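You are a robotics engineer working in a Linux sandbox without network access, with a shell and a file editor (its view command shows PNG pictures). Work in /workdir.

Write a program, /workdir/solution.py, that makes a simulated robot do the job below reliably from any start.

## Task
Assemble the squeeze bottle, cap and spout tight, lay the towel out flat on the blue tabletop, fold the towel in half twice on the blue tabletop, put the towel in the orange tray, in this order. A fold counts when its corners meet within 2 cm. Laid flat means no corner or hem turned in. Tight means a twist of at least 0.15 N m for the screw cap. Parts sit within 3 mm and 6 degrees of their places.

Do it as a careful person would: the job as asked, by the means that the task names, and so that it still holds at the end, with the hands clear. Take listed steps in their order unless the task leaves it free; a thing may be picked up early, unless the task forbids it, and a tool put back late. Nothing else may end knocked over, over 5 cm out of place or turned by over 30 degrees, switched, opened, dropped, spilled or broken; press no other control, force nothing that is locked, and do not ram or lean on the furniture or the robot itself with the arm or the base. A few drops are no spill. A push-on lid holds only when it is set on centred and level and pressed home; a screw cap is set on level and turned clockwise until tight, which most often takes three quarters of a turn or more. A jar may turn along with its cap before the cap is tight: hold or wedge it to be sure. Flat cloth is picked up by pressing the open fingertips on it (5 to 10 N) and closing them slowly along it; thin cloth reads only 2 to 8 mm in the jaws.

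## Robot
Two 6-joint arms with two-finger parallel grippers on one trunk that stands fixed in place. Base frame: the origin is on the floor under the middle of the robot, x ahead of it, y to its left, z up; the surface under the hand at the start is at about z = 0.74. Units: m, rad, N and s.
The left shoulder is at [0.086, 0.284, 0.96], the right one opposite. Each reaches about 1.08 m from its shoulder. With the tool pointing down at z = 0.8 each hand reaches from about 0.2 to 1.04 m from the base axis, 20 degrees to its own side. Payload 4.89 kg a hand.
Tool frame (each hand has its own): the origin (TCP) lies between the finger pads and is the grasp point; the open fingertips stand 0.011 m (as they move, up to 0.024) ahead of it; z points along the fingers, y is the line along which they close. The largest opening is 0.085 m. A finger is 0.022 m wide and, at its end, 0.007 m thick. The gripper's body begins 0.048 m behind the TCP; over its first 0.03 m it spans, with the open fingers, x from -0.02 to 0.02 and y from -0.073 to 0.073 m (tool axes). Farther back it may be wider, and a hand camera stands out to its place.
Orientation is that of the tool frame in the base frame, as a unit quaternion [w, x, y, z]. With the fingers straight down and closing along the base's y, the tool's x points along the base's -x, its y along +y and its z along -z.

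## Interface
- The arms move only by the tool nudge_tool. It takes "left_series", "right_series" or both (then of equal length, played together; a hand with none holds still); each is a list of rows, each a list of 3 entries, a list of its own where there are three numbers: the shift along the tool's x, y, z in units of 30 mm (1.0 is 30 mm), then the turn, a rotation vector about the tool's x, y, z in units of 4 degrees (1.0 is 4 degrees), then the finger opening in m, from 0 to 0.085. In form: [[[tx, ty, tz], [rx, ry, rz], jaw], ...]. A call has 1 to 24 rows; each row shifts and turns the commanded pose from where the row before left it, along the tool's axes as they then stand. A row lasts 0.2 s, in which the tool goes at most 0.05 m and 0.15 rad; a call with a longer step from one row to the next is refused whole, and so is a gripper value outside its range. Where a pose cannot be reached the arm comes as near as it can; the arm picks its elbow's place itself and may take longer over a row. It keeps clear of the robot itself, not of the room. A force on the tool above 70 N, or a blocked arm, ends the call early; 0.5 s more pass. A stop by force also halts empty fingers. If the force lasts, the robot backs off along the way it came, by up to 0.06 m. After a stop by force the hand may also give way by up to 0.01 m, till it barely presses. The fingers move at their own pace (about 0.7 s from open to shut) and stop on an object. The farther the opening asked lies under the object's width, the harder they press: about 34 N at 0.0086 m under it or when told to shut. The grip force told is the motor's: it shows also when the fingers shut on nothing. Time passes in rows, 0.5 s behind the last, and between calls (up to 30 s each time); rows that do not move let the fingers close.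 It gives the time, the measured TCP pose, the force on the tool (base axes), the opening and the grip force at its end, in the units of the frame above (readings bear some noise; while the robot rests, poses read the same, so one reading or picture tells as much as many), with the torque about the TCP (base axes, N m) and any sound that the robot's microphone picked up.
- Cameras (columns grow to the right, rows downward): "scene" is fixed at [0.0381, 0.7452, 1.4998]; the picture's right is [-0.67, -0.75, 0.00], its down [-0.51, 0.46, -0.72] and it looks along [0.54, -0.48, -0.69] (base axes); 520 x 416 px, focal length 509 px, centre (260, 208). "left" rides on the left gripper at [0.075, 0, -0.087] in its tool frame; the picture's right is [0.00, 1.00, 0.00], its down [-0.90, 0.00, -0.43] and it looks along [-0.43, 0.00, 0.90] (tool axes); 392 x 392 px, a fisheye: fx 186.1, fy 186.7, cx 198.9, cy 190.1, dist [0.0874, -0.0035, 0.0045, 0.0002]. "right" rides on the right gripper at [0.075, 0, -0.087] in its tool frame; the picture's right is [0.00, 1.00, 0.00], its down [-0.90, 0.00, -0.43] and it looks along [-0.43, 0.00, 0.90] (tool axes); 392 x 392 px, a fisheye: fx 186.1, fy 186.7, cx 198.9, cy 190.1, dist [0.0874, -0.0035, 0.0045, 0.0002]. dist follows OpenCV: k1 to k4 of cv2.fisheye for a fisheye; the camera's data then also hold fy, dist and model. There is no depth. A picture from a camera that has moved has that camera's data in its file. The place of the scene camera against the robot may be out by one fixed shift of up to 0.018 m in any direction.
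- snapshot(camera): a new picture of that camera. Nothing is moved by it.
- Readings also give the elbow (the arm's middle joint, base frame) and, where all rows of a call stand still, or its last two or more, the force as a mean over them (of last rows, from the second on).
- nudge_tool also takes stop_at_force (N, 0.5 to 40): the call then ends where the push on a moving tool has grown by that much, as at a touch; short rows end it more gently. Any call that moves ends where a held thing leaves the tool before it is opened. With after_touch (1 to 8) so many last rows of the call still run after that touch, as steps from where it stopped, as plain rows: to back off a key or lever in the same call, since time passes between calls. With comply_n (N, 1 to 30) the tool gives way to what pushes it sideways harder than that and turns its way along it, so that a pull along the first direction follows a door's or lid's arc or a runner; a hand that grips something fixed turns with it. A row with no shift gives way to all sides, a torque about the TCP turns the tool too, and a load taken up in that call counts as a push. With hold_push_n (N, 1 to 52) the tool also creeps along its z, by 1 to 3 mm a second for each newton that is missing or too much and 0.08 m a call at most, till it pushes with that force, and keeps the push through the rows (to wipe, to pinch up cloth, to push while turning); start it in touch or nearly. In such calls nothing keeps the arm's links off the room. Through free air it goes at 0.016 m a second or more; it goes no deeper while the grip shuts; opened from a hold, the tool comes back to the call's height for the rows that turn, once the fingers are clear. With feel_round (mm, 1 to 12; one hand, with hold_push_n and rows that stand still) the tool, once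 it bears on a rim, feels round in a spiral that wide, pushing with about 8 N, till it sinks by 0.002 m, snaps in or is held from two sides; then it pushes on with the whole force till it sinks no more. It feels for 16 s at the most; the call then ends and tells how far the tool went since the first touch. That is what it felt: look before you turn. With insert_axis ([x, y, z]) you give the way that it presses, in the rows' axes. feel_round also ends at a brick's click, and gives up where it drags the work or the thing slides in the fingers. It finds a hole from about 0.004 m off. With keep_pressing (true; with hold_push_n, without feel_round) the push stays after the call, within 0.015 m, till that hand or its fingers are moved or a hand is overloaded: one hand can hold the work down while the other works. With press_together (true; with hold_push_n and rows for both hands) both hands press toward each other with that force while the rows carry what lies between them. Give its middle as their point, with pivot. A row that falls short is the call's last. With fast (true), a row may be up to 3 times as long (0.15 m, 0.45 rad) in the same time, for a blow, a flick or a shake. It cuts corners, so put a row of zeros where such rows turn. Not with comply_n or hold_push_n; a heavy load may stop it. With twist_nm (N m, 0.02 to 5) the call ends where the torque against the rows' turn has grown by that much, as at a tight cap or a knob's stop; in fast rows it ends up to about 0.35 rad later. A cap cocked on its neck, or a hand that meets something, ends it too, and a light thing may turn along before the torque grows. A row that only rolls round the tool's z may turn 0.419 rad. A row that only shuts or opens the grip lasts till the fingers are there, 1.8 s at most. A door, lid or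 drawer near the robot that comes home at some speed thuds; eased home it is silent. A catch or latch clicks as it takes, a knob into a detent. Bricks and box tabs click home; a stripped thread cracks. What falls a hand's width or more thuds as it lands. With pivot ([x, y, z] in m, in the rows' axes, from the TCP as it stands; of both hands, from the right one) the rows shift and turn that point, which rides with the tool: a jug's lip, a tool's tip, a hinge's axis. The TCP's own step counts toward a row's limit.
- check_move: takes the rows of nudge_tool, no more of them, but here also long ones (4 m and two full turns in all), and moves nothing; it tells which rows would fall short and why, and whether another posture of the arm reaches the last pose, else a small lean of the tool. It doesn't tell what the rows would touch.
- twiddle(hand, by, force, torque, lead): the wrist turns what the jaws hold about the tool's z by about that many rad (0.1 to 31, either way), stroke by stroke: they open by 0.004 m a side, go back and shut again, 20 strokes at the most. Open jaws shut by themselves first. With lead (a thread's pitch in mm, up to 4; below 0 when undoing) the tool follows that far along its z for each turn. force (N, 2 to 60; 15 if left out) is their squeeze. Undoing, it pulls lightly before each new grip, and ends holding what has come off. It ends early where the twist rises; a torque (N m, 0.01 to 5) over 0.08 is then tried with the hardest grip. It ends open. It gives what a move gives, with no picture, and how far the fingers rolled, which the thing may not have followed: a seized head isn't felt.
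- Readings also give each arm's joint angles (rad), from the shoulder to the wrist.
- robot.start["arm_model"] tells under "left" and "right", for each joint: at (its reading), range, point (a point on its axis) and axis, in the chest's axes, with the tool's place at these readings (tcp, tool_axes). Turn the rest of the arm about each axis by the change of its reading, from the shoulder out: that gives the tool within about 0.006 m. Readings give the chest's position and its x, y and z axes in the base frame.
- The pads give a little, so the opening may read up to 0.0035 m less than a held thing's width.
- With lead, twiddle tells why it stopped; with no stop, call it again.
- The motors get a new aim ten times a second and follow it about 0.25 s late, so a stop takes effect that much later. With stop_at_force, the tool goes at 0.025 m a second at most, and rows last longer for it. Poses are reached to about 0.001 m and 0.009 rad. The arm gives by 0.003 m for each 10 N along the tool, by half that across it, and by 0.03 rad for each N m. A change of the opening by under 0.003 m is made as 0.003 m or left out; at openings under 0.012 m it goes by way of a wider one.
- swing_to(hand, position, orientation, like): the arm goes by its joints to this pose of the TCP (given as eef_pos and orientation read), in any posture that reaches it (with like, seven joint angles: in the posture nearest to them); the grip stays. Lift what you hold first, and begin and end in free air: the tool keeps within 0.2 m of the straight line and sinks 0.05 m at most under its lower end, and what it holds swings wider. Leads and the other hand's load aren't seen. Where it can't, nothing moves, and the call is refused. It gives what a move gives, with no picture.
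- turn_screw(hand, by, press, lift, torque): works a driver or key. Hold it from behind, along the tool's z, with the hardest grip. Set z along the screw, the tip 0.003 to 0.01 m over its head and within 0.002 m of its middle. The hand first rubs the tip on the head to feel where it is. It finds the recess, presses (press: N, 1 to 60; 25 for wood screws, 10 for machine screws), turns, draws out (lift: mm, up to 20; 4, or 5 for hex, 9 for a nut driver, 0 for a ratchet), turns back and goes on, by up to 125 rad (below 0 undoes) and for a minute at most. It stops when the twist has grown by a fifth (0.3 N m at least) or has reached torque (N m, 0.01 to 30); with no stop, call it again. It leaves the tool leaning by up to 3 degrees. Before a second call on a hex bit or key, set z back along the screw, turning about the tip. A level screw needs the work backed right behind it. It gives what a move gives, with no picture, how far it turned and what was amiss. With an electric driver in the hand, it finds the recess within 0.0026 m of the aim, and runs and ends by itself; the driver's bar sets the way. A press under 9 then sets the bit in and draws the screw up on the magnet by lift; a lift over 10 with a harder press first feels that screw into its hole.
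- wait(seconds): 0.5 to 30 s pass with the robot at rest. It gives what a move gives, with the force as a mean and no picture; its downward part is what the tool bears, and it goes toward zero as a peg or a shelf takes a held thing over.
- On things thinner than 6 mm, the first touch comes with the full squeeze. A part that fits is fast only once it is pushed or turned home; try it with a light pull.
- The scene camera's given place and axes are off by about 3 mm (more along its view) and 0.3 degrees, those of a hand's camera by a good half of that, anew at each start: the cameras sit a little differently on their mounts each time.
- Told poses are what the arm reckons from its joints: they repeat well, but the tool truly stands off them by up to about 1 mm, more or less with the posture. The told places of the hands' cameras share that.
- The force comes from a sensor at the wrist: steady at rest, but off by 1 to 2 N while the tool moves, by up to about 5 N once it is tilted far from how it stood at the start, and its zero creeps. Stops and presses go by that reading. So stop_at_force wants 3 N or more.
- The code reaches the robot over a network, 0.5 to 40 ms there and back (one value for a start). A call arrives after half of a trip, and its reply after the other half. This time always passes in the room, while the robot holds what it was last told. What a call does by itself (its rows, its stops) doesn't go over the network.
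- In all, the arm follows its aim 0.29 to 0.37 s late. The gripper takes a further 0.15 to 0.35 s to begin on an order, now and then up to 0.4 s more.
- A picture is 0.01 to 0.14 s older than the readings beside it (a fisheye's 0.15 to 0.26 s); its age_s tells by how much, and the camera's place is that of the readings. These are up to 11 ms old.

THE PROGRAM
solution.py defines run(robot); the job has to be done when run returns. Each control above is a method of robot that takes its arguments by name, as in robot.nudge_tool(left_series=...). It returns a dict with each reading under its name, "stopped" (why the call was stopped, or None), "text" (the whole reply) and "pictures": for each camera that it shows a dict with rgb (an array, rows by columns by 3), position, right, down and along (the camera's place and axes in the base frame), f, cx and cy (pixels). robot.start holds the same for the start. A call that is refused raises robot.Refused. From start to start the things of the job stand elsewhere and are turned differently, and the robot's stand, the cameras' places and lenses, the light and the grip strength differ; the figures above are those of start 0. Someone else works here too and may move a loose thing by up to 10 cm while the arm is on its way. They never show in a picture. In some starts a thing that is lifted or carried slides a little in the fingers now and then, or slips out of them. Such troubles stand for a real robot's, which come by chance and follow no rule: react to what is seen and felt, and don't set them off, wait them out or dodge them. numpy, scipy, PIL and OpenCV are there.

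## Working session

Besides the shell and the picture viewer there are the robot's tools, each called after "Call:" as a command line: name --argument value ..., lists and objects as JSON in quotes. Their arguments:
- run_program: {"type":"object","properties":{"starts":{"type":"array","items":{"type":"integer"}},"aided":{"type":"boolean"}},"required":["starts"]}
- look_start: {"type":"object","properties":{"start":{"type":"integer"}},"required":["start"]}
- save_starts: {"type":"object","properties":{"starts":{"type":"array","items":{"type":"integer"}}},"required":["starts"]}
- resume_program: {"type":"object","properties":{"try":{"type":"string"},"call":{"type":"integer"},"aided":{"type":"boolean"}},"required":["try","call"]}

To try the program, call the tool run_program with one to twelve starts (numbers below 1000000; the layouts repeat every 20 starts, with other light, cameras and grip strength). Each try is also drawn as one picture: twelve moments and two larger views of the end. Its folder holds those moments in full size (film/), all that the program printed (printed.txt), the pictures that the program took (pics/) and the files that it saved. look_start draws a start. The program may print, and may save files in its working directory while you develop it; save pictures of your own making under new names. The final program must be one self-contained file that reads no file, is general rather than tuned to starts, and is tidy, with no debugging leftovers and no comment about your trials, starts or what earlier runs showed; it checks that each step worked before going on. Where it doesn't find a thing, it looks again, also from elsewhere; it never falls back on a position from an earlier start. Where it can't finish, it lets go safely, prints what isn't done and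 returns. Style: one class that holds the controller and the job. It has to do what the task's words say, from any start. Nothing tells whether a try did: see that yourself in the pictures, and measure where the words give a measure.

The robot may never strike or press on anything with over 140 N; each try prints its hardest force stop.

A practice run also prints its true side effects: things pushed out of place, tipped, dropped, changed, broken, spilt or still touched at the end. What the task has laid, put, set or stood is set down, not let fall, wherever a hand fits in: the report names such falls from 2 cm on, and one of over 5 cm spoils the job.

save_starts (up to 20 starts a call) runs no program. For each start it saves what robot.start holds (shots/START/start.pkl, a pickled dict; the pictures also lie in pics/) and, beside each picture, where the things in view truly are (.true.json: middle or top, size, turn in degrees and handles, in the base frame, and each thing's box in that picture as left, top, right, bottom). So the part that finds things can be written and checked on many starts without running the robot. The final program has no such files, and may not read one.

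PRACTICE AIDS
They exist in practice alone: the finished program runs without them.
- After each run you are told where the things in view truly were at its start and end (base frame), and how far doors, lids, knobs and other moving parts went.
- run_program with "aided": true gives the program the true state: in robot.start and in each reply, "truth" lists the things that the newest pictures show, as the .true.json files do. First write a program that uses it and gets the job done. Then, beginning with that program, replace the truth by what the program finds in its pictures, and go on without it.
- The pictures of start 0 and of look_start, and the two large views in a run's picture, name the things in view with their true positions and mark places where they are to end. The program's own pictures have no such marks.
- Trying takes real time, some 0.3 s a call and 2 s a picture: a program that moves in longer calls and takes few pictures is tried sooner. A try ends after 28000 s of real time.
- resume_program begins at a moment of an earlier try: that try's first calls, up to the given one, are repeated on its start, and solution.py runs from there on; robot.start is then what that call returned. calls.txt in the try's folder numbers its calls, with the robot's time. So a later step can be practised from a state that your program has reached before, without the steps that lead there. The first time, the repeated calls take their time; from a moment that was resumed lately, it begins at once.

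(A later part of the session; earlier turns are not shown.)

```bash
cd /workdir; cat src/d_bottle.py src/f_run.py
```

```text
    # ---- finding the bottle and its parts ----

    def look_at(self, name, guess, lying):
        """Look closely near a guess with the left hand. The part as it stands there (or lies, if that may be), or None."""
        hand = "left"
        if name == "spout" and not lying:
            self.travel(hand, within_reach(hand, at(guess, TRAVEL - 0.04) - [0, 0.075, 0]), down(-np.pi / 2))
        else:
            height = TRAVEL + self.hanging() + 0.008 * (name == "bottle") - 0.035 * (name == "cap" and not lying)
            self.travel(hand, within_reach(hand, at(guess, height) + [0.015 + self.hanging() / 4, 0, 0]), down())
        pics, place = [self.picture(hand)], None
        if lying or name in ("tube", "cap"):
            self.shift(hand, at(-0.06 * LEFT, 0), rest=2)
            pics.append(self.picture(hand))
        if name == "bottle":
            place, self.parts = find_top(pics[0], guess) or (None, self.parts)
        elif name == "cap":
            place = find_raised(pics, guess, LOOSE_CAP, CAP_HOLE)
        elif not lying and name == "tube":
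            place = find_raised(pics, guess, LOOSE_TUBE, BORE)
        elif not lying:
            place, self.nozzle = find_spout(pics[0], guess, 0.05) or (None, self.nozzle)
        if place is not None:
            return SimpleNamespace(place=place, up=None)
        return find_lying(pics, LYING[name], guess) if lying else None

    def pinpoint(self, name, guess, lying=False):
        """The part, looked at again until it is where the camera was aimed; or None."""
        for _ in range(4):
            found = self.look_at(name, guess, lying)
            if found is None or norm(found.place - guess) < 0.006:
                return found
            guess = found.place
        return None

    def guesses(self, name):
        """The places to look for a part, and whether it may lie there. The tube stands behind the spout in the holder."""
        for lead in self.leads["spout"] if name == "tube" else ():
            spout = self.pinpoint("spout", lead)
            if spout is not None:
                self.leads["spout"] = [spout.place]
                yield spout.place - 0.046 * toward(self.nozzle), False
        yield from ((lead, False) for lead in self.leads[name])
        yield from ((lead, True) for lead in likely_places(self.pictures, LYING[name], self.map.open) + self.leads[name])

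    def find(self, name, guess=None):
        """Find a part where it was last seen, else look over the table again, in the end with the towel moved."""
        for attempt in range(5):
            for lead, lying in chain([(guess, True)] if guess is not None and not attempt else [], self.guesses(name)):
                found = self.pinpoint(name, lead, lying)
                if found is not None:
                    self.leads[name] = [found.place] if found.up is None else []
                    return found
            if attempt == 2 and not self.held and not self.steadied:
                self.fetch(self.find_towel(self.in_lane(0.22)))
            self.survey()
        raise Lost(f"the {name} is not in sight")

    def standing_bottle(self, parts):
        """The place of the bottle, which has to stand with so many parts on it."""
        found = self.find("bottle")
        if found.up is not None or self.parts != parts:
            raise Failed("the bottle is not as it was")
        return found.place

    def calibrate(self, neck):
        """Find how the left camera truly sits, from views of the bottle's mouth with the wrist turned."""
        hand, lines, seen = "left", [], []
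        for yaw, ahead in ((np.pi / 2, 0.0), (0.0, 0.075), (-np.pi / 2, 0.0)):
            self.go(hand, at(neck, NECK + 0.09) - ahead * down(yaw)[:, 0], down(yaw), rest=2)
            pic = self.picture(hand)
            place = find_mark(pic, neck, NECK, MOUTH, 0.01)
            if place is None:
                return
            slope = (place - pic["position"][:2]) / (pic["position"][2] - NECK)
            lines.append(np.hstack([np.eye(2), -np.column_stack([np.eye(2), slope]) @ self.axes(hand)]))
            seen.append(place)
        solution = np.linalg.lstsq(np.vstack(lines), np.concatenate(seen), rcond=None)[0]
        if norm(solution[2:]) < 0.008:
            self.mount[hand] = self.mount[hand] + solution[2:]
            self.leads["bottle"] = [solution[:2]]

    # ---- handling them ----

    def grasp(self, name, position, axes, size, squeeze=0.0, gap=0.018, within=0.003):
        """Come down on a part of that size with the left hand and shut the fingers on it."""
        hand = "left"
        self.travel(hand, position + 0.04 * UP, axes, size + gap, height=min(TRAVEL, self.pos(hand)[2]), within=0.0006)
        if self.lower(hand, position[2], step=0.005):
            raise Failed(f"the fingers met something on the way to the {name}")
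        self.go(hand, position, axes, within=0.0005)
        self.stand(hand, [size + gap / 3, squeeze, squeeze])
        self.held, self.origin = name, (position, axes)
        if self.width(hand) < squeeze + 0.0015 or abs(self.width(hand) - size) > within:
            self.origin = None
            raise Failed(f"the {name} is not in the fingers")

    def release(self):
        hand = "left"
        self.held = self.origin = None
        self.stand(hand, [min(OPEN, self.width(hand) + 0.016)] * 2)
        self.shift(hand, -0.05 * self.axes(hand)[:, 2], step=0.025, within=1)
        self.rise(TRAVEL, [hand])

    def take(self, name, found):
        """Pick a part up as it stands or lies. Note where its foot is in the hand, and what lean of the tool sets it upright."""
        hand = "left"
        if found.up is None:
            grip, foot, size, squeeze = STANDING[name]
            axes = down(wrist_yaw(found.place, self.nozzle)) if name == "spout" else down()
            if name not in ("tube", "spout"):
                axes = self.roomy_axes(found.place, 0.025 if name == "cap" else 0.05)
            self.grasp(name, at(found.place, grip), axes, size, squeeze)
            self.foot, self.lean = np.array([0.0, 0.0, grip - foot]), 0.0
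        else:
            part = LYING[name]
            axes, grip = leaned(down(heading(-found.up)), found.up, part.lean), at(found.place, TABLE + found.base + part.rest)
            self.grasp(name, grip - part.ahead * axes[:, 2], axes, part.size, part.squeeze, gap=0.012)
            foot = grip - part.foot * at(found.up * np.cos(part.slope), np.sin(part.slope))
            self.foot, self.lean = axes.T @ (foot - self.origin[0]), part.lean + np.pi / 2 - part.slope
        self.shift(hand, (0.15 if name == "tube" else 0.014) * UP, step=0.015 if name == "tube" else 0.004)

    def put_aside(self, z, yaw=0.0):
        """Set what the left hand holds down on a free place, with the TCP at z. That place."""
        spot = self.free_spot()
        self.travel("left", at(spot, z + 0.013), down(wrist_yaw(spot, yaw)))
        self.lower("left", z - 0.002, force=3)
        self.release()
        return spot

    def find_free(self, name, guess=None):
        """Find a part. One that is hemmed in, or awkwardly turned, is first carried to a free place."""
        found = self.find(name, guess)
        crowded = name != "bottle" and (name == "cap" or found.up is not None) and norm(found.place - self.spot) < 0.1
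        if crowded:
            self.free_bottle()
            self.survey()
            self.move_bottle(self.free_spot())
            found = self.find(name, found.place)
            self.mark(self.spot, 0.05, True)
        if found.up is None and crowded:
            self.take(name, found)
            guess = self.put_aside(STANDING[name][0])
        elif found.up is not None and (crowded or awkward(found, LYING[name].size)):
            middle, yaw, width = clearest_grip(found)
            squeeze = np.clip(width - 0.012, 0.0, LYING[name].squeeze)
            self.grasp(name, at(middle, TABLE + found.base + TIPS + 0.002), down(yaw), width, squeeze, gap=0.01, within=1)
            spot = self.put_aside(TABLE + TIPS + 0.002, wrap(yaw - heading(-found.up)))
            guess = spot + (self.axes("left") @ down(yaw).T)[:2, :2] @ (found.place - middle)
        else:
            return found
        if crowded:
            self.mark(found.place, 0.03, False)
            self.move_bottle(self.spot)
        return self.find(name, guess)

    def aim(self, place, z, **options):
        """Bring the foot of the held part, upright, to a place."""
        return self.go("left", at(place, z) - self.upright @ self.foot, self.upright, **options)

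    def foot_height(self):
        return (self.pos("left") + self.axes("left") @ self.foot)[2]

    def poise(self, place, z):
        """Turn the held part upright in free air, and bring its foot to that height over a place."""
        self.upright = down()
        if self.lean:
            self.rise(TRAVEL, ["left"])
            self.upright = self.side_axes(at(place, z + norm(self.foot)), self.lean)
            self.aim(place, max(z + 0.06, TABLE + 0.17), turn=0.09)
        self.aim(place, z, step=0.025, within=0.0005, rest=1)

    def sink(self, z, force=4, step=0.002):
        """Lower the held part till its foot is at z at most. True if it met something."""
        return self.lower("left", self.pos("left")[2] + z - self.foot_height(), force, step)

    def feel_in(self):
        """Feel for the hole under the held part."""
        self.stand("left", [self.jaw["left"]] * 4, hold_push_n=8, feel_round=4, insert_axis=(self.upright.T @ -UP).tolist())

    def set_upright(self, name):
        """Tip a fallen bottle or cap over, a quarter turn at a time and always the same way, till it stands."""
        found = self.find_free(name)
        spot = self.free_spot()
        for _ in range(4):
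            if found.up is None:
                return found
            self.take(name, found)
            self.poise(spot, TABLE + 0.012)
            self.sink(TABLE - 0.006, force=3)
            self.release()
            found = self.find(name, spot)
            if found.up is not None and name == "cap":
                found.up = unit(self.upright[:2, 2])
        raise Failed(f"the {name} does not stand")

    def steady_bottle(self, parts):
        """Hold the bottle from the side with the right hand. The place where it then stands."""
        if not self.steadied:
            bottle = self.standing_bottle(parts)
            way = unit(bottle - ARM_BASE["right"])
            axes = leaned(down(heading(way)), way, np.radians(60))
            grip = at(bottle, TABLE + 0.06) - 0.008 * axes[:, 2]
            self.steadied = True
            self.move({"right": (grip + at(-0.07 * way, 0.15), axes, OPEN)}, {"right": (grip + at(-0.07 * way, 0),)}, rest=1)
            if self.go("right", grip, step=0.005, stop_at_force=4):
                raise Failed("the holding hand met something")
            self.stand("right", [0.07, 0.06, 0.05, 0.05])
            if self.width("right") < 0.051:
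                raise Failed("the bottle is not in the holding hand")
        return self.standing_bottle(parts)

    def free_bottle(self):
        if self.steadied:
            back = self.pos("right") - 0.07 * at(unit(self.axes("right")[:2, 2]), 0)
            self.stand("right", [max(0.06, self.jaw["right"]), OPEN, OPEN])
            self.move({"right": (back,)}, {"right": (at(back, TABLE + 0.21),)}, step=0.02)
            self.go("right", *self.parked("right"))
            self.steadied = False

    def clear_hands(self):
        """Put back what the left hand still holds, and take both hands off the work."""
        if self.origin and self.width("left") > 0.002:
            position, axes = self.origin
            self.travel("left", position + (0.02 + 0.7 * self.hanging()) * UP, axes)
            self.lower("left", position[2], force=3)
        self.release()
        self.free_bottle()

    # ---- assembling the bottle ----

    def move_bottle(self, spot):
        """Carry the bottle to a spot, by its neck or its tight cap."""
        hand, found = "left", self.find("bottle")
        if found.up is not None:
            raise Failed("the bottle has fallen over")
        if norm(spot - found.place) < 0.01:
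            return
        via = self.low_way(found.place, spot)
        self.take("capped bottle" if self.parts == 2 else "bottle", found)
        way, height = ([found.place, spot], 0.15) if via is None else ([via, spot], 0.014)
        self.move(*[{hand: (at(p, TABLE + height + self.foot[2]),)} for p in way], {hand: (at(spot, TABLE + 0.012 + self.foot[2]),)}, step=0.025, rest=1)
        self.sink(TABLE - 0.006, force=3, step=0.003)
        self.release()
        self.mark(found.place, 0.05, False)
        self.mark(spot, 0.035, True)
        self.leads["bottle"] = [spot]

    def fit_tube(self):
        if not self.mount["left"].any():
            self.calibrate(self.leads["bottle"][0])
        self.take("tube", self.find_free("tube"))
        neck = self.standing_bottle(0)
        self.poise(neck, NECK + 0.011)
        if self.aim(neck, NECK - 0.094, step=0.005, stop_at_force=3):
            raise Failed("the tube has missed the neck")
        self.aim(neck, NECK - 0.099, within=0.0005)
        self.sink(NECK - 0.121)
        if self.foot_height() > NECK - 0.11:
            self.feel_in()
        self.release()

    def fit_cap(self):
        hand, found = "left", self.set_upright("cap")
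        self.take("cap", found)
        self.mark(found.place, 0.025, False)
        neck = self.steady_bottle(1)
        self.poise(neck, NECK + 0.01)
        self.sink(NECK - 0.018)
        self.origin = None
        self.stand(hand, [0.0] * 4, hold_push_n=6)
        self.play({hand: [[[0, 0, 0], [0, 0, 2.0], 0.0]] * 8}, hold_push_n=6, twist_nm=0.3)
        self.screw_cap(neck)

    def screw_cap(self, neck):
        """Turn the held cap till the twist rises, and make sure that it has gone all the way down."""
        replies = (self.call("twiddle", hand="left", by=24, force=15, torque=0.25, lead=3)["text"] for _ in range(3))
        firm = any("torque asked" in text or "too hard" in text for text in replies)
        self.release()
        self.tight = firm and self.cap_is_down(neck)

    def cap_is_down(self, neck):
        """Whether the cap's top, felt with shut fingertips, is where a tight cap has it."""
        self.travel("left", at(neck, TIGHT_CAP + TIPS + 0.025), down(), 0.0)
        self.lower("left", TIGHT_CAP + TIPS - 0.006, step=0.002)
        top = self.pos("left")[2] - TIPS
        self.rise(TRAVEL, ["left"])
        return abs(top - TIGHT_CAP) < 0.003

    def mend_cap(self):
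        """Tighten a cap that is down on its thread; take any other off, for a fresh start."""
        hand, neck = "left", self.steady_bottle(2)
        seated = self.cap_is_down(neck)
        self.grasp("cap", at(neck, TIGHT_CAP + 0.011), down(), STANDING["cap"][2])
        self.origin = None
        if seated:
            return self.screw_cap(neck)
        if self.shift(hand, 0.02 * UP, step=0.002, stop_at_force=5):
            self.call("twiddle", hand=hand, by=-15, force=30, lead=-3)
            raise Failed("the cap is cocked")
        self.free_bottle()
        self.leads["cap"] = [self.put_aside(STANDING["cap"][0] - 0.005)]

    def fit_spout(self):
        hand, found = "left", self.find_free("spout")
        if found.up is None:
            axis = toward(self.nozzle)
            self.places["holder"] = SimpleNamespace(middle=found.place - 0.023 * axis, axis=axis, length=0.084, width=0.052, height=HOLDER)
        self.take("spout", found)
        self.poise(self.steady_bottle(2), TIGHT_CAP + 0.009)
        self.sink(TIGHT_CAP - 0.015)
        for feel in (False, True):
            if feel:
                self.feel_in()
            self.heard = []
            self.sink(TIGHT_CAP - 0.022, force=18, step=0.0012)
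            self.shift(hand, 0.002 * UP, step=0.002, within=1)
            if "snap" in str(self.heard) or self.shift(hand, 0.012 * UP, step=0.001, stop_at_force=4):
                self.snapped = True
                self.release()
                return self.free_bottle()
        raise Failed("the spout has not snapped in")

    def do_bottle(self):
        """Look at the bottle, take the step that it is ready for, and look again."""
        for _ in range(20):
            try:
                found = self.find("bottle")
                if found.up is not None:
                    self.set_upright("bottle")
                    self.survey()
                elif self.parts == 3:
                    self.done[0] = self.snapped
                    break
                elif self.parts == 2 and not self.tight:
                    self.mend_cap()
                elif self.spot is None or norm(found.place - self.spot) > 0.025:
                    self.spot = self.work_spot(found.place)
                    self.move_bottle(self.spot)
                else:
                    (self.fit_tube, self.fit_cap, self.fit_spout)[self.parts]()
            except Failed as error:
                self.note("mishap", error)
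                self.clear_hands()
                self.survey()
        if not self.done[0]:
            raise Failed("the bottle does not come together")


    # ---- the whole job ----

    def run(self):
        steps = ("assembling the bottle", "laying the towel out", "folding the towel", "putting the towel in the tray")
        try:
            self.survey()
            if self.places["tray"] is None:
                self.locate_tray()
            self.do_bottle()
            self.do_towel()
        except (Failed, Lost) as error:
            print("Stopped:", error)
        try:
            if self.done[0]:
                self.set_down()
            else:
                self.clear_hands()
            self.rise(TABLE + 0.30)
        except Failed as error:
            print("Could not withdraw:", error)
        missing = [step for step, done in zip(steps, self.done) if not done]
        print("Not done: " + ", ".join(missing) if missing else "The job is done.")


def run(robot):
    Job(robot).run()
```

```bash
cd /workdir; cat src/e_towel.py
```

```text
    # ---- seeing the towel ----

    def look_down(self, centre):
        """A picture from high above a place, taken with the nearer hand while the other is parked."""
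        hand, other = ("right", "left") if centre[1] < self.lane() + 0.15 else ("left", "right")
        self.rise(TABLE + 0.17)
        self.move({hand: (within_reach(hand, at(centre, TABLE + 0.28) + [0.075, 0, 0]), down(), OPEN), other: self.parked(other)}, rest=1)
        return self.picture(hand)

    def see_towel(self, centre):
        """The towel's shape as seen from above a place, or None if it isn't near there."""
        view = plan_view(self.look_down(centre), centre, 0.40, 0.001)
        depth = view.xy[..., 0] - self.edge
        pale = view.seen & (depth > 0.003) & (depth < 0.45) & (view.warm > 0.19) & (view.green < 0.5) & ~grown(view.orange, 4)
        tray = behind(view, self.places["tray"])
        pale &= ~tray | hull(opened(tray & pale & (view.warm < 0.6) & (view.light > 0), 5))
        if "holder" in self.places:
            pale &= ~behind(view, self.places["holder"])
        mask = filled(blob(opened(pale, 4), opened(view.red, 5) & ~grown(view.orange, 15)))
        return measure_towel(view, mask) if mask.sum() > 5000 else None

    def find_towel(self, expected):
        """See the towel from above its middle, wherever it lies."""
        for centre in (expected, self.in_lane(0.18), self.places["tray"].middle, self.in_lane(0.18) + 0.3 * LEFT):
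            towel = self.see_towel(centre)
            if towel is not None and (abs(towel.middle - centre) > [0.13, 0.1]).any():
                towel = self.see_towel(towel.middle)
            if towel is not None:
                return towel
        raise Lost("the towel is not in sight")

    def folds_in(self, towel):
        """0 for a towel that lies flat, 1 and 2 for one that is neatly folded so often, else None."""
        c = towel.corners
        if towel.fill < 0.93 or towel.blunt > 0.02 or towel.rim[:, 0].min() < self.edge + 0.012:
            return None
        if towel.depth > TOWEL_SHORT - 0.006 and hem_lies_out(towel, -1) and hem_lies_out(towel, 1):
            return 0
        if abs(towel.depth - TOWEL_SHORT / 2 - 0.005) < 0.008 and hem_lies_out(towel, -1) and hems_meet(towel, c[-1, 1], c[-1, -1]):
            return 1
        if abs(towel.depth - TOWEL_LONG / 2 - 0.009) < 0.009 and abs(towel.breadth - TOWEL_SHORT / 2 - 0.007) < 0.008 and towel.blunt < 0.015:
            return 2 if any(hems_meet(towel, c[s, s], c[-s, s]) for s in (-1, 1)) else None
        return None

    def note(self, *a):
        pass

    # ---- handling cloth ----

    def pair(self, middle, left, half, height, pitch=0.0):
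        """A station with the hands side by side along left, shutting across it, the fingertips at that height.

        The cameras stand outward, hands that are close together lean apart, and pitch swings the fingertips back.
        """
        lean, yaw = np.clip(2.3 * (0.12 - half), 0.0, 0.25), np.clip(heading(-across(left)), -1.55, 1.55)
        axes = {h: leaned(leaned(down(yaw - SIDE[h] * np.pi / 2), -SIDE[h] * left, lean), across(left), pitch) for h in HANDS}
        return {h: (at(middle + SIDE[h] * half * left, TABLE + height) - TIPS * r[:, 2], r) for h, r in axes.items()}

    def between(self, right, left):
        """A station with the fingertips on the table at two spots."""
        return self.pair((left + right) / 2, unit(left - right), norm(left - right) / 2, 0.0)

    def in_lane(self, depth):
        return np.array([self.edge + depth, self.lane()])

    def half_span(self):
        tips = [self.pos(h) + TIPS * self.axes(h)[:, 2] for h in HANDS]
        return norm(tips[0] - tips[1]) / 2

    def press(self, station, opening):
        """Bring the fingertips down on the cloth at a station that has them on the table."""
        self.move({h: (at(p, max(self.pos(h)[2], TABLE + 0.1)), r, opening) for h, (p, r) in station.items()},
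                  {h: (p + 0.025 * UP,) for h, (p, r) in station.items()}, rest=1, within=0.002)
        self.move({h: (p + 0.004 * UP, r) for h, (p, r) in station.items()}, step=0.005, stop_at_force=5)

    def pinch(self, station, opening, push, least=0.001):
        """Press the open fingers on the cloth and shut them along it: narrow and light for the top layer, wide for two.

        A hand that catches too little smooths it back and tries harder.
        """
        self.press(station, opening)
        hands, jaws = list(station), [opening] * 5
        for harder in (0, 4, 8):
            jaws += [*np.arange(jaws[-1], 0.001, -0.005), 0, 0, 0]
            for part in (jaws[:-16], jaws[-16:]) if len(jaws) > 24 else (jaws,):
                self.play({h: [[[0, 0, 0], [0, 0, 0], float(w)] for w in part] for h in hands}, hold_push_n=push + harder)
            self.note("pinched", [self.width(h) for h in station])
            hands = [h for h in station if self.width(h) < least]
            if not hands:
                return
            opening += 0.005
            jaws = [*np.arange(0.015, opening, 0.005), opening, opening, opening]
        raise Failed("the towel is not in the fingers")

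    def scoop(self, hand, spot, inward):
        """Pin all layers at a spot with one finger, and sweep their edge against it with the other, which is tilted down to the table."""
        opening, axes = 0.042, leaned(down(heading(across(inward))), inward, 0.17)
        self.press({hand: (at(spot - inward * opening / 2, TABLE + 0.002) - TIPS * axes[:, 2], axes)}, opening)
        sense = np.sign(axes[:2, 1] @ inward)
        gaps = [*[opening] * 4, *np.repeat(np.arange(opening, 0.0115, -0.005), 2), 0.005, 0.005, 0.005]
        self.play({hand: [[[0, float(sense * (old - new) / 2 / 0.03), 0], [0, 0, 0], float(new if new > 0.01 else 0.0)]
                          for old, new in zip([opening] + gaps, gaps)]}, hold_push_n=8)
        self.note("scooped", self.width(hand))
        self.go(hand, self.pos(hand) + 0.02 * UP + at(0.01 * inward, 0), step=0.01, rest=2)
        self.note("lifted", self.width(hand))
        self.expect_cloth([hand], 0.0035)

    def expect_cloth(self, hands, least=0.001):
        if any(self.width(h) < least for h in hands):
            raise Failed("the towel is not in the fingers")

    def let_go(self, hands, outward, opening=0.045):
        """Open the fingers away from the cloth's body and lift them off."""
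        start = {h: self.pos(h) for h in hands}
        self.move(*[{h: (start[h] + at(outward, 0) * w / 2, None, w) for h in hands} for w in (0.014, 0.024, 0.034, opening)], rest=3, within=1)
        self.move({h: (self.pos(h) + 0.08 * UP,) for h in hands}, step=0.02, within=1)

    def part_hands(self):
        """Draw hands that are close together apart, as far as they come."""
        way = (self.pos("left") - self.pos("right"))[:2]
        if norm(way) < 0.2:
            step = at(0.02 * unit(unit(way) + LEFT), 0.01)
            self.play({h: self.rows(h, [(self.pos(h) + k * step * [SIDE[h], SIDE[h], 1], self.axes(h), self.jaw[h]) for k in (1, 2, 3)]) for h in HANDS})

    def lay(self, half, path, step=0.014):
        """Lay down what hangs from both hands along a path of (depth, aside, height, pitch) in the lane."""
        stations = [self.pair(self.in_lane(depth) + aside * LEFT, LEFT, half, height, pitch) for depth, aside, height, pitch in path]
        self.move(stations[0], step=0.025, rest=4)
        self.expect_cloth(HANDS)
        self.move(*stations[1:], step=step)
        self.let_go(HANDS, (np.sign(path[-1][0] - path[0][0]), 0), 0.03 if path[-1][3] else 0.045)

    def set_down(self):
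        """Put whatever cloth is held up down in the lane and open the hands."""
        holding = [h for h in HANDS if 0.001 < self.width(h) < 0.02 and self.pos(h)[2] > TABLE + 0.06]
        idle = [h for h in HANDS if h not in holding]
        if any(self.width(h) < 0.025 for h in idle):
            self.move({h: (None, None, max(0.05, self.jaw[h])) for h in idle}, rest=1, within=1)
        if not holding:
            self.part_hands()
        self.rise(TABLE + 0.17, idle)
        if len(holding) == 2:
            half = self.half_span()
            self.move(self.pair(self.in_lane(0.10), LEFT, half, 0.2), self.pair(self.in_lane(0.28), LEFT, half, 0.012), step=0.02)
        elif holding:
            hand, side = holding[0], SIDE[holding[0]] * LEFT
            self.move({idle[0]: self.parked(idle[0]), hand: (within_reach(hand, at(self.pos(hand), TABLE + 0.33)),)}, step=0.03)
            self.move({hand: (at(self.in_lane(0.2) - 0.08 * side, TABLE + 0.33), down(heading(-side)))},
                      {hand: (at(self.in_lane(0.2) + 0.19 * side, TABLE + TIPS + 0.012),)}, step=0.02)
        if holding:
            self.let_go(holding, (0, 0))

    # ---- laying the towel out ----

    def spread(self, towel):
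        """One step toward a towel that lies flat in the lane."""
        in_tray = inside(self.places["tray"], towel.view.xy[towel.mask]).mean()
        far = max(towel.corners[1, s][0] for s in (-1, 1)) - self.edge
        if in_tray > 0.03 or abs(towel.rim[:, 1] - self.lane()).max() > 0.34:
            return self.fetch(towel)
        if hem_lies_out(towel, 1) and towel.spread > 0.72 and far < TOWEL_SHORT - 0.015:
            return self.slide(towel)
        end, loose = -self.held_end, None
        pieces = stripe_pieces(towel, self.edge) if self.misses < 2 else []
        whole = sorted((p for p in pieces if p.length > TOWEL_LONG - 0.016), key=lambda p: p.end != end)
        if whole or (pieces and (pieces[0].steep or self.slack < -0.015)):
            piece = (whole or pieces)[0]
            end, station = piece.end, self.between(piece.right, piece.left)
        else:
            loose = self.doubled if self.short_passes > 1 else None
            station = self.choose_spots(towel, end, loose)
        if station is None:
            return self.fetch(towel)
        self.note("hang", end, bool(whole), loose)
        half = self.hang(station, 0.35 if loose else 0.30)
        self.slack, self.passes = TOWEL_LONG / 2 - INSET - half, self.passes + 1
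        self.note("slack", self.slack)
        if loose:
            self.last_loose, self.short_passes = loose, 0
            path = sideways_path(end, SIDE[loose], self.slack)
        else:
            self.short_passes = self.short_passes + 1 if self.slack > 0.012 and towel.spread > 0.6 else 0
            self.doubled = max(HANDS, key=lambda h: self.width(h) - 0.003 * (h == self.last_loose) - 0.0002 * SIDE[h])
            end *= -1 if self.passes % 7 == 6 else 1
            path = hem_path(end, overhang=bool(whole) and towel.spread > 0.75)
        self.held_end = end
        self.lay(min(half, TOWEL_LONG / 2 - INSET + 0.005), path, step=0.02)

    def fetch(self, towel):
        """Bring a towel that lies astray into the lane with one hand."""
        inmost = cv2.distanceTransform(towel.mask.astype(np.uint8), cv2.DIST_L2, 5) * towel.view.cell
        points = towel.view.xy[inmost >= min(0.03, inmost.max())]
        spot = points[np.linalg.norm(points - self.in_lane(0.2), axis=1).argmin()]
        hand = "left" if spot[1] > self.lane() else "right"
        self.move({h: self.parked(h) for h in HANDS})
        self.pinch({hand: (at(spot, TABLE + TIPS), down())}, 0.035, 3)
        self.shift(hand, 0.1 * UP)
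        self.set_down()

    def choose_spots(self, towel, end, loose):
        """A station on two spots toward the near (-1) or far (1) end, clear of the corners and well inside the loose side."""
        view = towel.view
        usable = view.xy[..., 0] > self.edge + 0.04
        stripes, body = towel.stripes & ~grown(~view.red, 9), ~grown(~towel.mask, 51 + 10 * ((self.passes + self.misses) % 3))
        for area, ahead in ((stripes, end), (body, end), (body, 0), (towel.mask, 0))[self.misses % 4 > 1:]:
            points = view.xy[area & usable]
            if not len(points):
                continue
            ways = {"right": (ahead, -0.8 - 0.4 * np.sin(2.0 * (self.passes + self.misses))), "left": (0.6 * ahead, 1.0)}
            ends = {h: farthest(points, ways[h]) for h in HANDS}
            span = norm(ends["left"] - ends["right"])
            insets = {h: np.clip(span - 0.22, 0.025, 0.11) if h == loose else np.clip((span - 0.14) / 2, 0.005, 0.025) for h in HANDS}
            points = points[np.all([np.linalg.norm(points - ends[h], axis=1) > insets[h] for h in HANDS], axis=0)]
            if not len(points):
                continue
            spots = {h: farthest(points, ways[h], 0.01) for h in HANDS}
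            apart = spots["left"] - spots["right"]
            if apart[1] < 0.115:
                continue
            station = self.between(spots["right"], spots["left"])
            for h in HANDS if area is stripes else ():
                along = fit_line(view.xy[towel.stripes & (np.linalg.norm(view.xy - spots[h], axis=-1) < 0.028)])[1]
                limit = min(0.8, 6 * (norm(apart) - 0.115))
                twist = np.clip(wrap(2 * (heading(along) - heading(apart))) / 2, -limit, limit)
                station[h] = station[h][0], turned(UP, twist) @ station[h][1]
            return station
        return None

    def hang(self, station, height):
        """Lift the towel by two spots and pull them taut. Half the distance between them."""
        self.misses += 1
        self.pinch(station, 0.035, 3)
        self.misses = 0
        middle = self.in_lane(0.2)
        self.move({h: (self.pos(h) + 0.05 * UP,) for h in HANDS}, self.pair(middle, LEFT, self.half_span() - 0.005, height), step=0.03, rest=1)
        self.move(self.pair(middle, LEFT, TOWEL_LONG / 2 + 0.01, height), step=0.003, stop_at_force=3)
        return self.half_span() - 0.002

    def slide(self, towel):
        """Press shut fingers on the far corners and draw the towel away from the edge, which unrolls what trails."""
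        c = towel.corners
        along = unit(c[1, 1] - c[1, -1])
        station = self.between(*[c[1, s] + 0.03 * across(along) - s * 0.016 * along for s in (-1, 1)])
        half = norm(station["left"][0] - station["right"][0]) / 2 + 0.002
        goal = self.pair(self.in_lane(TOWEL_SHORT + 0.008), LEFT, half, 0.0)
        self.note("slide")
        self.press(station, 0.0)
        self.play({h: [[[0, 0, 0], [0, 0, 0], 0.0]] * 4 for h in HANDS}, hold_push_n=4)
        ways = {h: self.axes(h).T @ at(goal[h][0] - station[h][0], 0) for h in HANDS}
        count = int(np.clip(max(map(norm, ways.values())) / 0.006, 1, 24))
        self.play({h: [[(ways[h] / count / 0.03).tolist(), [0, 0, 0], 0.0]] * count for h in HANDS}, hold_push_n=4)
        self.move({h: (self.pos(h) + 0.05 * UP,) for h in HANDS}, step=0.02)

    # ---- folding and stowing ----

    def fold_lengthwise(self, towel):
        """Lift the towel along its middle so that the halves hang together, and lay them down."""
        c = towel.corners
        right, left = ((c[-1, s] + c[1, s]) / 2 for s in (-1, 1))
        middle, along, half = (left + right) / 2, unit(left - right), norm(left - right) / 2 - 0.012
        self.passes = 0
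        self.pinch(self.pair(middle, along, half, 0.0), 0.04, 7)
        length = TOWEL_SHORT / 2 - 0.018
        self.move(self.pair(middle, along, half, length + 0.03), step=0.015)
        self.lay(half + 0.001, trailing_path(0.03, 0.225, length))

    def fold_across(self, towel):
        """Lift the strip across its middle, turn it a quarter in the air and draw it onto the table over the front edge.

        The fingers end pitched back, since a sharp bend at their tips would leave the lower half short.
        """
        half, length, sense = 0.059, TOWEL_LONG / 2 - 0.022, 1 if self.lane() < 0.01 else -1
        middle = np.mean(list(towel.corners.values()), axis=0) + 0.004 * towel.far
        lines = [toward(np.pi / 2 + a) for a in np.linspace(heading(towel.far) - sense * np.pi / 2, 0.0, 7)]
        self.move(self.pair(middle, LEFT, 0.2, 0.15), self.pair(middle, lines[0], 0.1, 0.12))
        self.pinch(self.pair(middle, lines[0], half, 0.0), 0.048, 9, least=0.003)
        self.move(*[self.pair(p, line, half, length + 0.04) for p, line in zip(np.linspace(middle, self.in_lane(0.04), 7), lines)], step=0.015, turn=0.08)
        self.lay(half, [(-0.07, 0, length + 0.04, 0), (-0.07, 0, 0.10, 0.15), (-0.02, 0, 0.05, 0.45), (0.04, 0, 0.035, 0.5), (0.15, 0, 0.03, 0.55), (0.24, 0, 0.016, 0.62)])
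        self.move(self.pair(self.in_lane(0.2), LEFT, 0.12, 0.15))

    def put_in_tray(self, towel):
        """Take the folded towel by the middle of its last crease and draw it over the table's edge and the rim into the tray."""
        self.locate_tray()
        hand, tray, c = "right", self.places["tray"], towel.corners
        inward = across(unit(c[1, 1] - c[1, -1]))
        spot = (c[1, 1] + c[1, -1]) / 2 + 0.028 * inward
        self.scoop(hand, spot, inward)
        axes = down(heading(across(-tray.axis)))
        edge = min(-0.18, (self.edge - tray.middle[0]) / tray.axis[0])
        path = [(edge - 0.07, 0.25, 0), (edge - 0.07, 0.08, 0.3), (edge + 0.02, 0.045, 0.2), (-0.175, 0.085, 0.1), (-0.13, 0.085, 0),
                (-0.07, 0.05, 0), (0.06, 0.04, 0), (0.083, 0.018, 0)]
        poses = [(at(tray.middle + along * tray.axis, TABLE + height), leaned(axes, -tray.axis, pitch)) for along, height, pitch in path]
        stations = [{hand: (tips - TIPS * r[:, 2], r)} for tips, r in poses]
        self.move({hand: (at(spot + 0.10 * inward, TABLE + TIPS + 0.185),)}, {hand: (at(spot + 0.12 * inward, TABLE + TIPS + 0.25),)},
                  stations[0], step=0.018, rest=3)
        self.expect_cloth([hand])
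        self.move(*stations[1:], step=0.012)
        self.let_go([hand], tray.axis, 0.04)

    def do_towel(self):
        """Look, take the step that the towel is ready for, and look again; start over where a fold is not neat."""
        reached, expected = None, self.in_lane(0.22)
        for _ in range(45):
            try:
                self.set_down()
                towel = self.find_towel(expected)
                folds, expected = self.folds_in(towel), self.in_lane(0.18)
                reached = None if folds and (reached is None or folds > reached + 1) else folds
                self.note("folds", reached, towel.depth, towel.breadth, towel.fill, towel.blunt)
                self.done[1:] = [reached is not None, reached == 2, reached == 2 and bool(inside(self.places["tray"], towel.rim).all())]
                if all(self.done[1:]):
                    return
                {None: self.spread, 0: self.fold_lengthwise, 1: self.fold_across, 2: self.put_in_tray}[reached](towel)
                if reached == 2:
                    expected = self.places["tray"].middle
            except Failed as error:
                self.note("mishap", error)
        raise Failed("the towel does not come right")
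```

```bash
cd /workdir; cat dev/mk.sh dev/over.py dev/bt.py dev/tw.py dev/f1.py dev/fsum.sh dev/wsum.sh; cat dev/w5.py
```

```text
#!/bin/bash
# mk.sh x1 -> solution.py = src/*.py + dev/over.py + dev/bt.py + dev/x1.py
cd /workdir; cat src/[a-f]_*.py dev/over.py dev/bt.py dev/tw.py dev/$1.py > solution.py; python3 -m py_compile solution.py; date +%H:%M:%S


import pickle, sys, time, traceback
LOG = open("log.txt", "w")
NAMES = {"bottle": "squeeze bottle", "tube": "dip tube", "cap": "screw cap", "spout": "spout", "seated tube": "dip tube", "tight cap": "screw cap"}


def log(*a):
    print(*[np.round(x, 4).tolist() if isinstance(x, (np.ndarray, float)) else x for x in a], file=LOG, flush=True)


class Dev(Job):
    n = 0
    truth = {}
    calls = 0
    last = {}

    def call(self, name, **a):
        r = super().call(name, **a)
        self.calls += 1
        for t in r.get("truth") or []:
            self.truth[t["name"]] = t
        if name not in ("snapshot", "check_move"):
            extra = [l for l in r["text"].split("\n") if not l.startswith(("left_", "right_", "time", "chest", "left joints", "right joints", "truth", "stops so"))]
            print(self.calls, name, "t=%.1f" % r["time"], {k: v for k, v in a.items() if "series" not in k},
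                  *["| %s %s F%s T%s w%.4f" % (h[0], r[h + "_eef_pos"], r[h + "_force"], r[h + "_wrist_torque"], r[h + "_grip_width"]) for h in HANDS if h + "_series" in a or a.get("hand") == h or name == "wait"],
                  extra, file=open("trace.txt", "a"))
            for l in extra:
                if l.startswith("heard"): log("  ", self.calls, l)
        return r

    def picture(self, hand):
        pic = super().picture(hand)
        pickle.dump(dict(pic=pic, truth=dict(self.truth), hand=hand, pos=self.pos(hand), axes=self.axes(hand), edge=self.edge), open("p%03d.pkl" % self.calls, "wb"))
        for n in ("squeeze bottle", "dip tube", "screw cap", "spout", "dip tube holder"):
            t = self.truth.get(n)
            if t:
                c = np.array(t["centre"]); old = self.last.get(n)
                if old is not None and (norm(c - old[0]) > 0.0018 or abs(t["tilt"] - old[1]) > 1):
                    rel = self.axes("left").T @ (c - self.pos("left"))
                    log("     ", self.calls, n, c, "tilt", t["tilt"], *(("inhand", (rel * 1000).round(1)) if norm(rel) < 0.09 and self.width("left") < 0.04 else ()))
                    old = None
                if old is None: self.last[n] = (c, t["tilt"])
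        return pic

    def note(self, *a):
        log("  ", self.calls, *a)

    def find(self, name, *a, **k):
        f = super().find(name, *a, **k)
        t = self.truth.get(NAMES[name])
        if f.up is not None:
            log(" lying", self.calls, name, f.place, round(np.degrees(heading(f.up))), "base", f.base, "score", float(f.score), t and (t["centre"], t["tilt"]))
        elif t:
            c = np.array(t["centre"][:2]); y = np.radians(t["yaw"])
            if name == "spout": c = c - 0.0085 * np.array([np.cos(y), np.sin(y)])
            log(" locate", self.calls, name, self.parts if name == "bottle" else "", "err", ((f.place - c) * 1000).round(1))
        return f

    def cap_is_down(self, place):
        z = super().cap_is_down(place); log("  cap down", z); return z

    def feel_in(self):
        z = self.foot_height(); super().feel_in()
        log("  feel", self.calls, z, self.foot_height(), [l for l in self.now["text"].split("\n") if not l.startswith(("left", "right", "time", "chest", "truth"))])

    def side_axes(self, *a):
        r = super().side_axes(*a); log("  side", round(np.degrees(heading(r[:2, 2])))); return r

    def survey(self, *a, **k):
        super().survey(*a, **k)
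        log(" survey", self.calls, "edge", self.edge, "tray", self.places["tray"].middle, {k: np.round(v, 3).tolist() for k, v in self.leads.items()})
        cv2.imwrite("things%03d.png" % self.calls, self.map.things.astype(np.uint8) * 255)

    def calibrate(self, *a):
        super().calibrate(*a)
        log(" mount", self.mount["left"] * 1000)

    def draw(self, view, name, pts=(), rim=None, text="", crop=None, corners=True):
        o = view.rgb[..., ::-1].copy()
        px = lambda p: (int((view.xy[0, 0, 1] - p[1]) / view.cell), int((view.xy[0, 0, 0] - p[0]) / view.cell))
        if rim is not None:
            for p in rim[::4]: o[px(p)[1], px(p)[0]] = (0, 255, 255)
        for p in pts: cv2.drawMarker(o, px(p), (255, 0, 0), cv2.MARKER_CROSS, 12, 1)
        if "towel" in self.truth and corners:
            for p in self.truth["towel"]["own_corners"]: cv2.circle(o, px(p), 4, (0, 200, 0), 1)
        if crop: o = o[crop[0]:-crop[0], crop[1]:-crop[1]].copy()
        cv2.putText(o, text, (130, 14), 0, 0.45, (0, 255, 255))
        cv2.imwrite(name + ".png", o)


def helpers(j, h="left"):
    last = {}
    def tell(tag):
        pic = j.picture(h)
        cv2.imwrite("s%03d_%s.png" % (j.calls, tag), pic["rgb"][..., ::-1])
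        log(tag, j.calls, "pos", j.pos(h), "w", j.width(h), "F", j.force(h), "T", j.now["left_wrist_torque"], "q6", j.now["left_joint angles"][-1], j.now.get("stopped") or "")
        for n in ("squeeze bottle", "dip tube", "screw cap", "spout", "dip tube holder"):
            t = j.truth.get(n)
            if t:
                d = [v for k, v in t.items() if k not in ("name", "box", "size")]
                if last.get(n) != d: log("     ", n, d)
                last[n] = d
    def exact(p, R, jaw=None):
        j.go(h, p, R, jaw, rest=2)
        if norm(j.pos(h) - p) > 0.0004: j.go(h, p, R, rest=2)
    return tell, exact


class Tw(Dev):
    def setup(self):
        T = {t["name"]: t for t in self.robot.start["truth"]}
        self.truth.update(T)
        if "blue tabletop" not in T or "tray" not in T:
            self.call("snapshot", camera="scene")
            T = self.truth
        tx, ty, _ = T["blue tabletop"]["top"]
        self.edge = tx - 0.36
        self.places["tray"] = SimpleNamespace(middle=np.array([tx - .11, ty - .365]), axis=np.array([1., 0]), length=.3, width=.225, height=.035)
        if "dip tube holder" in T:
            t = T["dip tube holder"]; y = np.radians(t["yaw"])
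            self.places["holder"] = SimpleNamespace(middle=np.array(t["centre"][:2]), axis=np.array([np.cos(y), np.sin(y)]), length=.084, width=.052, height=.05)

    def note(self, *a):
        log("  ", self.calls, *a)

    def see_towel(self, *a, **k):
        t = super().see_towel(*a, **k)
        if t:
            tr = self.truth.get("towel")
            c = t.corners
            text = ""
            if tr:
                own = np.array(tr["own_corners"])
                gaps = [round(norm(own[i] - own[k]) * 1000) for i in range(4) for k in range(i) if norm(own[i] - own[k]) < .1]
                text = "%s %s %s" % (tr.get("lies_open"), tr.get("top_z"), gaps)
                log("see", self.calls, "t", round(self.now["time"]), text, ((own - own.mean(0)) * 1000).round().astype(int).tolist() if len(gaps) == 6 else own[:, 2])
            self.draw(t.view, "m%03d" % self.calls, c.values(), None, text, (195, 110))
        return t

    def shot(self, tag=""):
        pic = self.call("snapshot", camera="scene")["pictures"]["scene"]
        cv2.imwrite("s%03d%s.png" % (self.calls, tag), pic["rgb"][..., ::-1])


def guarded(j, f):
    try:
        f()
    except Exception:
        log('EXC', traceback.format_exc().split(chr(10))[-2], [f.name + ':%d' % f.lineno for f in traceback.extract_tb(sys.exc_info()[2])])
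    j.cap = 1e9
    j.call("snapshot", camera="scene")


def peek(j, hand, spot, toward, tag, dist=0.07):
    R = leaned(down(heading(toward)), toward, np.radians(35))
    p = at(spot, TABLE + 0.06) - at(toward, 0) * dist
    j.move({hand: (at(p, TABLE + 0.15), R, OPEN)}, {hand: (p,)}, rest=1)
    pic = j.picture(hand)
    cv2.imwrite("k%03d%s.png" % (j.calls, tag), pic["rgb"][..., ::-1])
    log(" peek", tag, j.calls, j.now["time"], j.truth["towel"]["own_corners"], j.truth["towel"]["top_z"])


class Stop(Exception):
    pass


class F1(Tw):
    cap = 800

    def find_towel(self, expected):
        t = super().find_towel(expected)
        if self.now["time"] - self.robot.start["time"] > self.cap: raise Stop("cap")
        return t

    def survey(self):
        if self.now["time"] - self.robot.start["time"] > self.cap: raise Stop("cap")
        super().survey()

    def do_bottle(self):
        super().do_bottle()
        log("BOTTLE", self.calls, self.now["time"], self.done, self.tight, [(self.truth[n]["centre"], self.truth[n]["tilt"]) for n in ("squeeze bottle", "dip tube", "screw cap", "spout") if n in self.truth])

    def fold_across(self, towel):
        super().fold_across(towel)
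        self.cap = min(self.cap, self.now["time"] + 70) if self.cap == 800 else self.cap


def run(robot):
    j = F1(robot)
    def f():
        j.run()
        log("END", j.now["time"], j.done)
    guarded(j, f)
#!/bin/bash
# one compact block a start: bottle mishaps, then one line a look at the towel
for d in runs/$1_start${2:-*}; do echo "== ${d##*start}"; sed '/^BOTTLE/,$d' $d/log.txt | grep -E 'mishap|lying|feel|False|EXC' | cut -c1-130; sed -n '/^BOTTLE/,$p' $d/log.txt | grep -vE '^ *(locate|mount|survey)|tilt' | sed -E 's/np.float64//g; s/\[0\.[67][0-9]*, 0\.[67][0-9]*, 0\.[67][0-9]*, 0\.[67][0-9]*\]//; s/^ +[0-9]* ?//; s/folds None.*/-/; s/0\.00([0-9]+)/.\1/g; s/pinched /p/; s/ None//; s/\[.guarded.*//; s/ \[\] */ /; s/^(BOTTLE [0-9]+ [0-9.]+).*/\1/; s/ \[\[.*\]\]$//; s/hang /h/; s/slack (-?0\.[0-9]{0,3})[0-9]*/s\1/; s/True/T/g; s/False/F/g' | tr '\n' ';' | sed 's/;see /\n/g' | cut -c1-200; echo; done
#!/bin/bash
for d in runs/$1_start${2:-*}; do echo "== ${d##*start}"; grep -vE 'tilt|^ *(locate|mount|survey)' $d/log.txt | sed -E 's/np.float64//g; s/\[0\.[67][0-9]*, 0\.[67][0-9]*, 0\.[67][0-9]*, 0\.[67][0-9]*\]//; s/^ +[0-9]* ?//; s/folds None.*/-/; s/0\.00([0-9]+)/.\1/g; s/pinched /p/; s/ None//; s/\[.guarded.*//; s/ \[\] */ /; s/hang /h/; s/slack (-?0\.[0-9]{0,3})[0-9]*/s\1/; s/True/T/g; s/False/F/g; s/, /,/g; s/^(track|TEST)/@\1/; s/^(see.*) \[\[.*\]\]$/\1/' | tr '\n' ';' | sed 's/;see /\n/g; s/;@/\n   /g' | cut -c1-${3:-150}; echo; done


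class Stop(Exception):
    pass


class W5(Tw):
    cap = 300

    def find_towel(self, expected):
        t = super().find_towel(expected)
        if self.now["time"] - self.robot.start["time"] > self.cap: raise Stop("cap")
        return t

    def fold_lengthwise(self, towel):
        self.cap = max(self.cap, self.now["time"] + 100)
        super().fold_lengthwise(towel)

    def fold_across(self, towel):
        self.cap = max(self.cap, self.now["time"] + 60)
        log("  sense", 1 if self.lane() < 0.01 else -1)
        super().fold_across(towel)

    def carry(self, towel, offset, step):
        hand, tray, c = "right", self.places["tray"], towel.corners
        inward = across(unit(c[1, 1] - c[1, -1]))
        side = np.sign((towel.view.xy[towel.stripes].mean(0) - towel.middle) @ towel.left)
        spot = (c[1, 1] + c[1, -1]) / 2 + 0.028 * inward + side * offset * towel.left
        self.scoop(hand, spot, inward)
        axes = down(heading(across(-tray.axis)))
        edge = min(-0.18, (self.edge - tray.middle[0]) / tray.axis[0])
        path = [(edge - 0.07, 0.25, 0), (edge - 0.07, 0.08, 0.3), (edge + 0.02, 0.045, 0.2), (-0.175, 0.085, 0.1), (-0.13, 0.085, 0),
                (-0.07, 0.05, 0), (0.054, 0.04, 0), (0.077, 0.018, 0)]
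        poses = [(at(tray.middle + along * tray.axis + side * offset * across(tray.axis), TABLE + height), leaned(axes, -tray.axis, pitch)) for along, height, pitch in path]
        stations = [{hand: (tips - TIPS * r[:, 2], r)} for tips, r in poses]
        self.move({hand: (at(spot + 0.10 * inward, TABLE + TIPS + 0.185),)}, step=0.018)
        self.move({hand: (at(spot + 0.12 * inward, TABLE + TIPS + 0.25),)}, stations[0], step=step, rest=3)
        self.expect_cloth([hand])
        self.move(*stations[1:], step=0.012)
        self.let_go([hand], tray.axis, 0.04)

    def offset(self, towel):
        c = towel.corners
        side = np.sign((towel.view.xy[towel.stripes].mean(0) - towel.middle) @ towel.left)
        inner = stripe_depths(towel, c[side, side], c[-side, side], 0.012)[1]
        return side, np.nanmax(inner) - MARGIN - STRIPE

    def put_in_tray(self, towel):
        self.cap = 1e9
        tray = self.places["tray"]
        for k in range(3):
            offset, step = ((0.0, 0.012), (0.015, 0.012))[(self.variant + k) % 2]
            log("TEST carry", offset, step)
            try:
                self.carry(towel, offset, step)
            except Failed as error:
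                log("  failed", error)
                self.set_down()
            towel = self.find_towel(tray.middle)
            side, off = self.offset(towel)
            log("  check", self.folds_in(towel), off, towel.depth, towel.breadth)
            if towel.fill < 0.88:
                break
            if off > 0.011:
                log("TEST stroke")
                spot = towel.corners[-1, side] + 0.03 * towel.far - side * (off + 0.03) * towel.left
                self.stroke(spot, side * (off - 0.002) * towel.left, 2)
                towel = self.find_towel(tray.middle)
                log("  check", self.folds_in(towel), self.offset(towel)[1], towel.depth, towel.breadth)
        raise Stop("done")

    def stroke(self, spot, way, push):
        hand = "right"
        self.press({hand: (at(spot, TABLE + 0.006 + TIPS), down())}, 0.0)
        self.stand(hand, [0.0] * 4, hold_push_n=push)
        log("  stroke", push, way[1], self.pos(hand), self.force(hand))
        count = int(np.ceil(norm(way) / 0.003))
        self.play({hand: [[(self.axes(hand).T @ at(way, 0) / count / 0.03).tolist(), [0, 0, 0], 0.0]] * count}, hold_push_n=push)
        self.shift(hand, 0.06 * UP, step=0.02)


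def run(robot):
    import os
    j = W5(robot); j.setup()
    j.variant = int(os.getcwd().split("start")[-1]) // 20
    def f():
        j.do_towel()
        log("END", j.now["time"])
    guarded(j, f)
```

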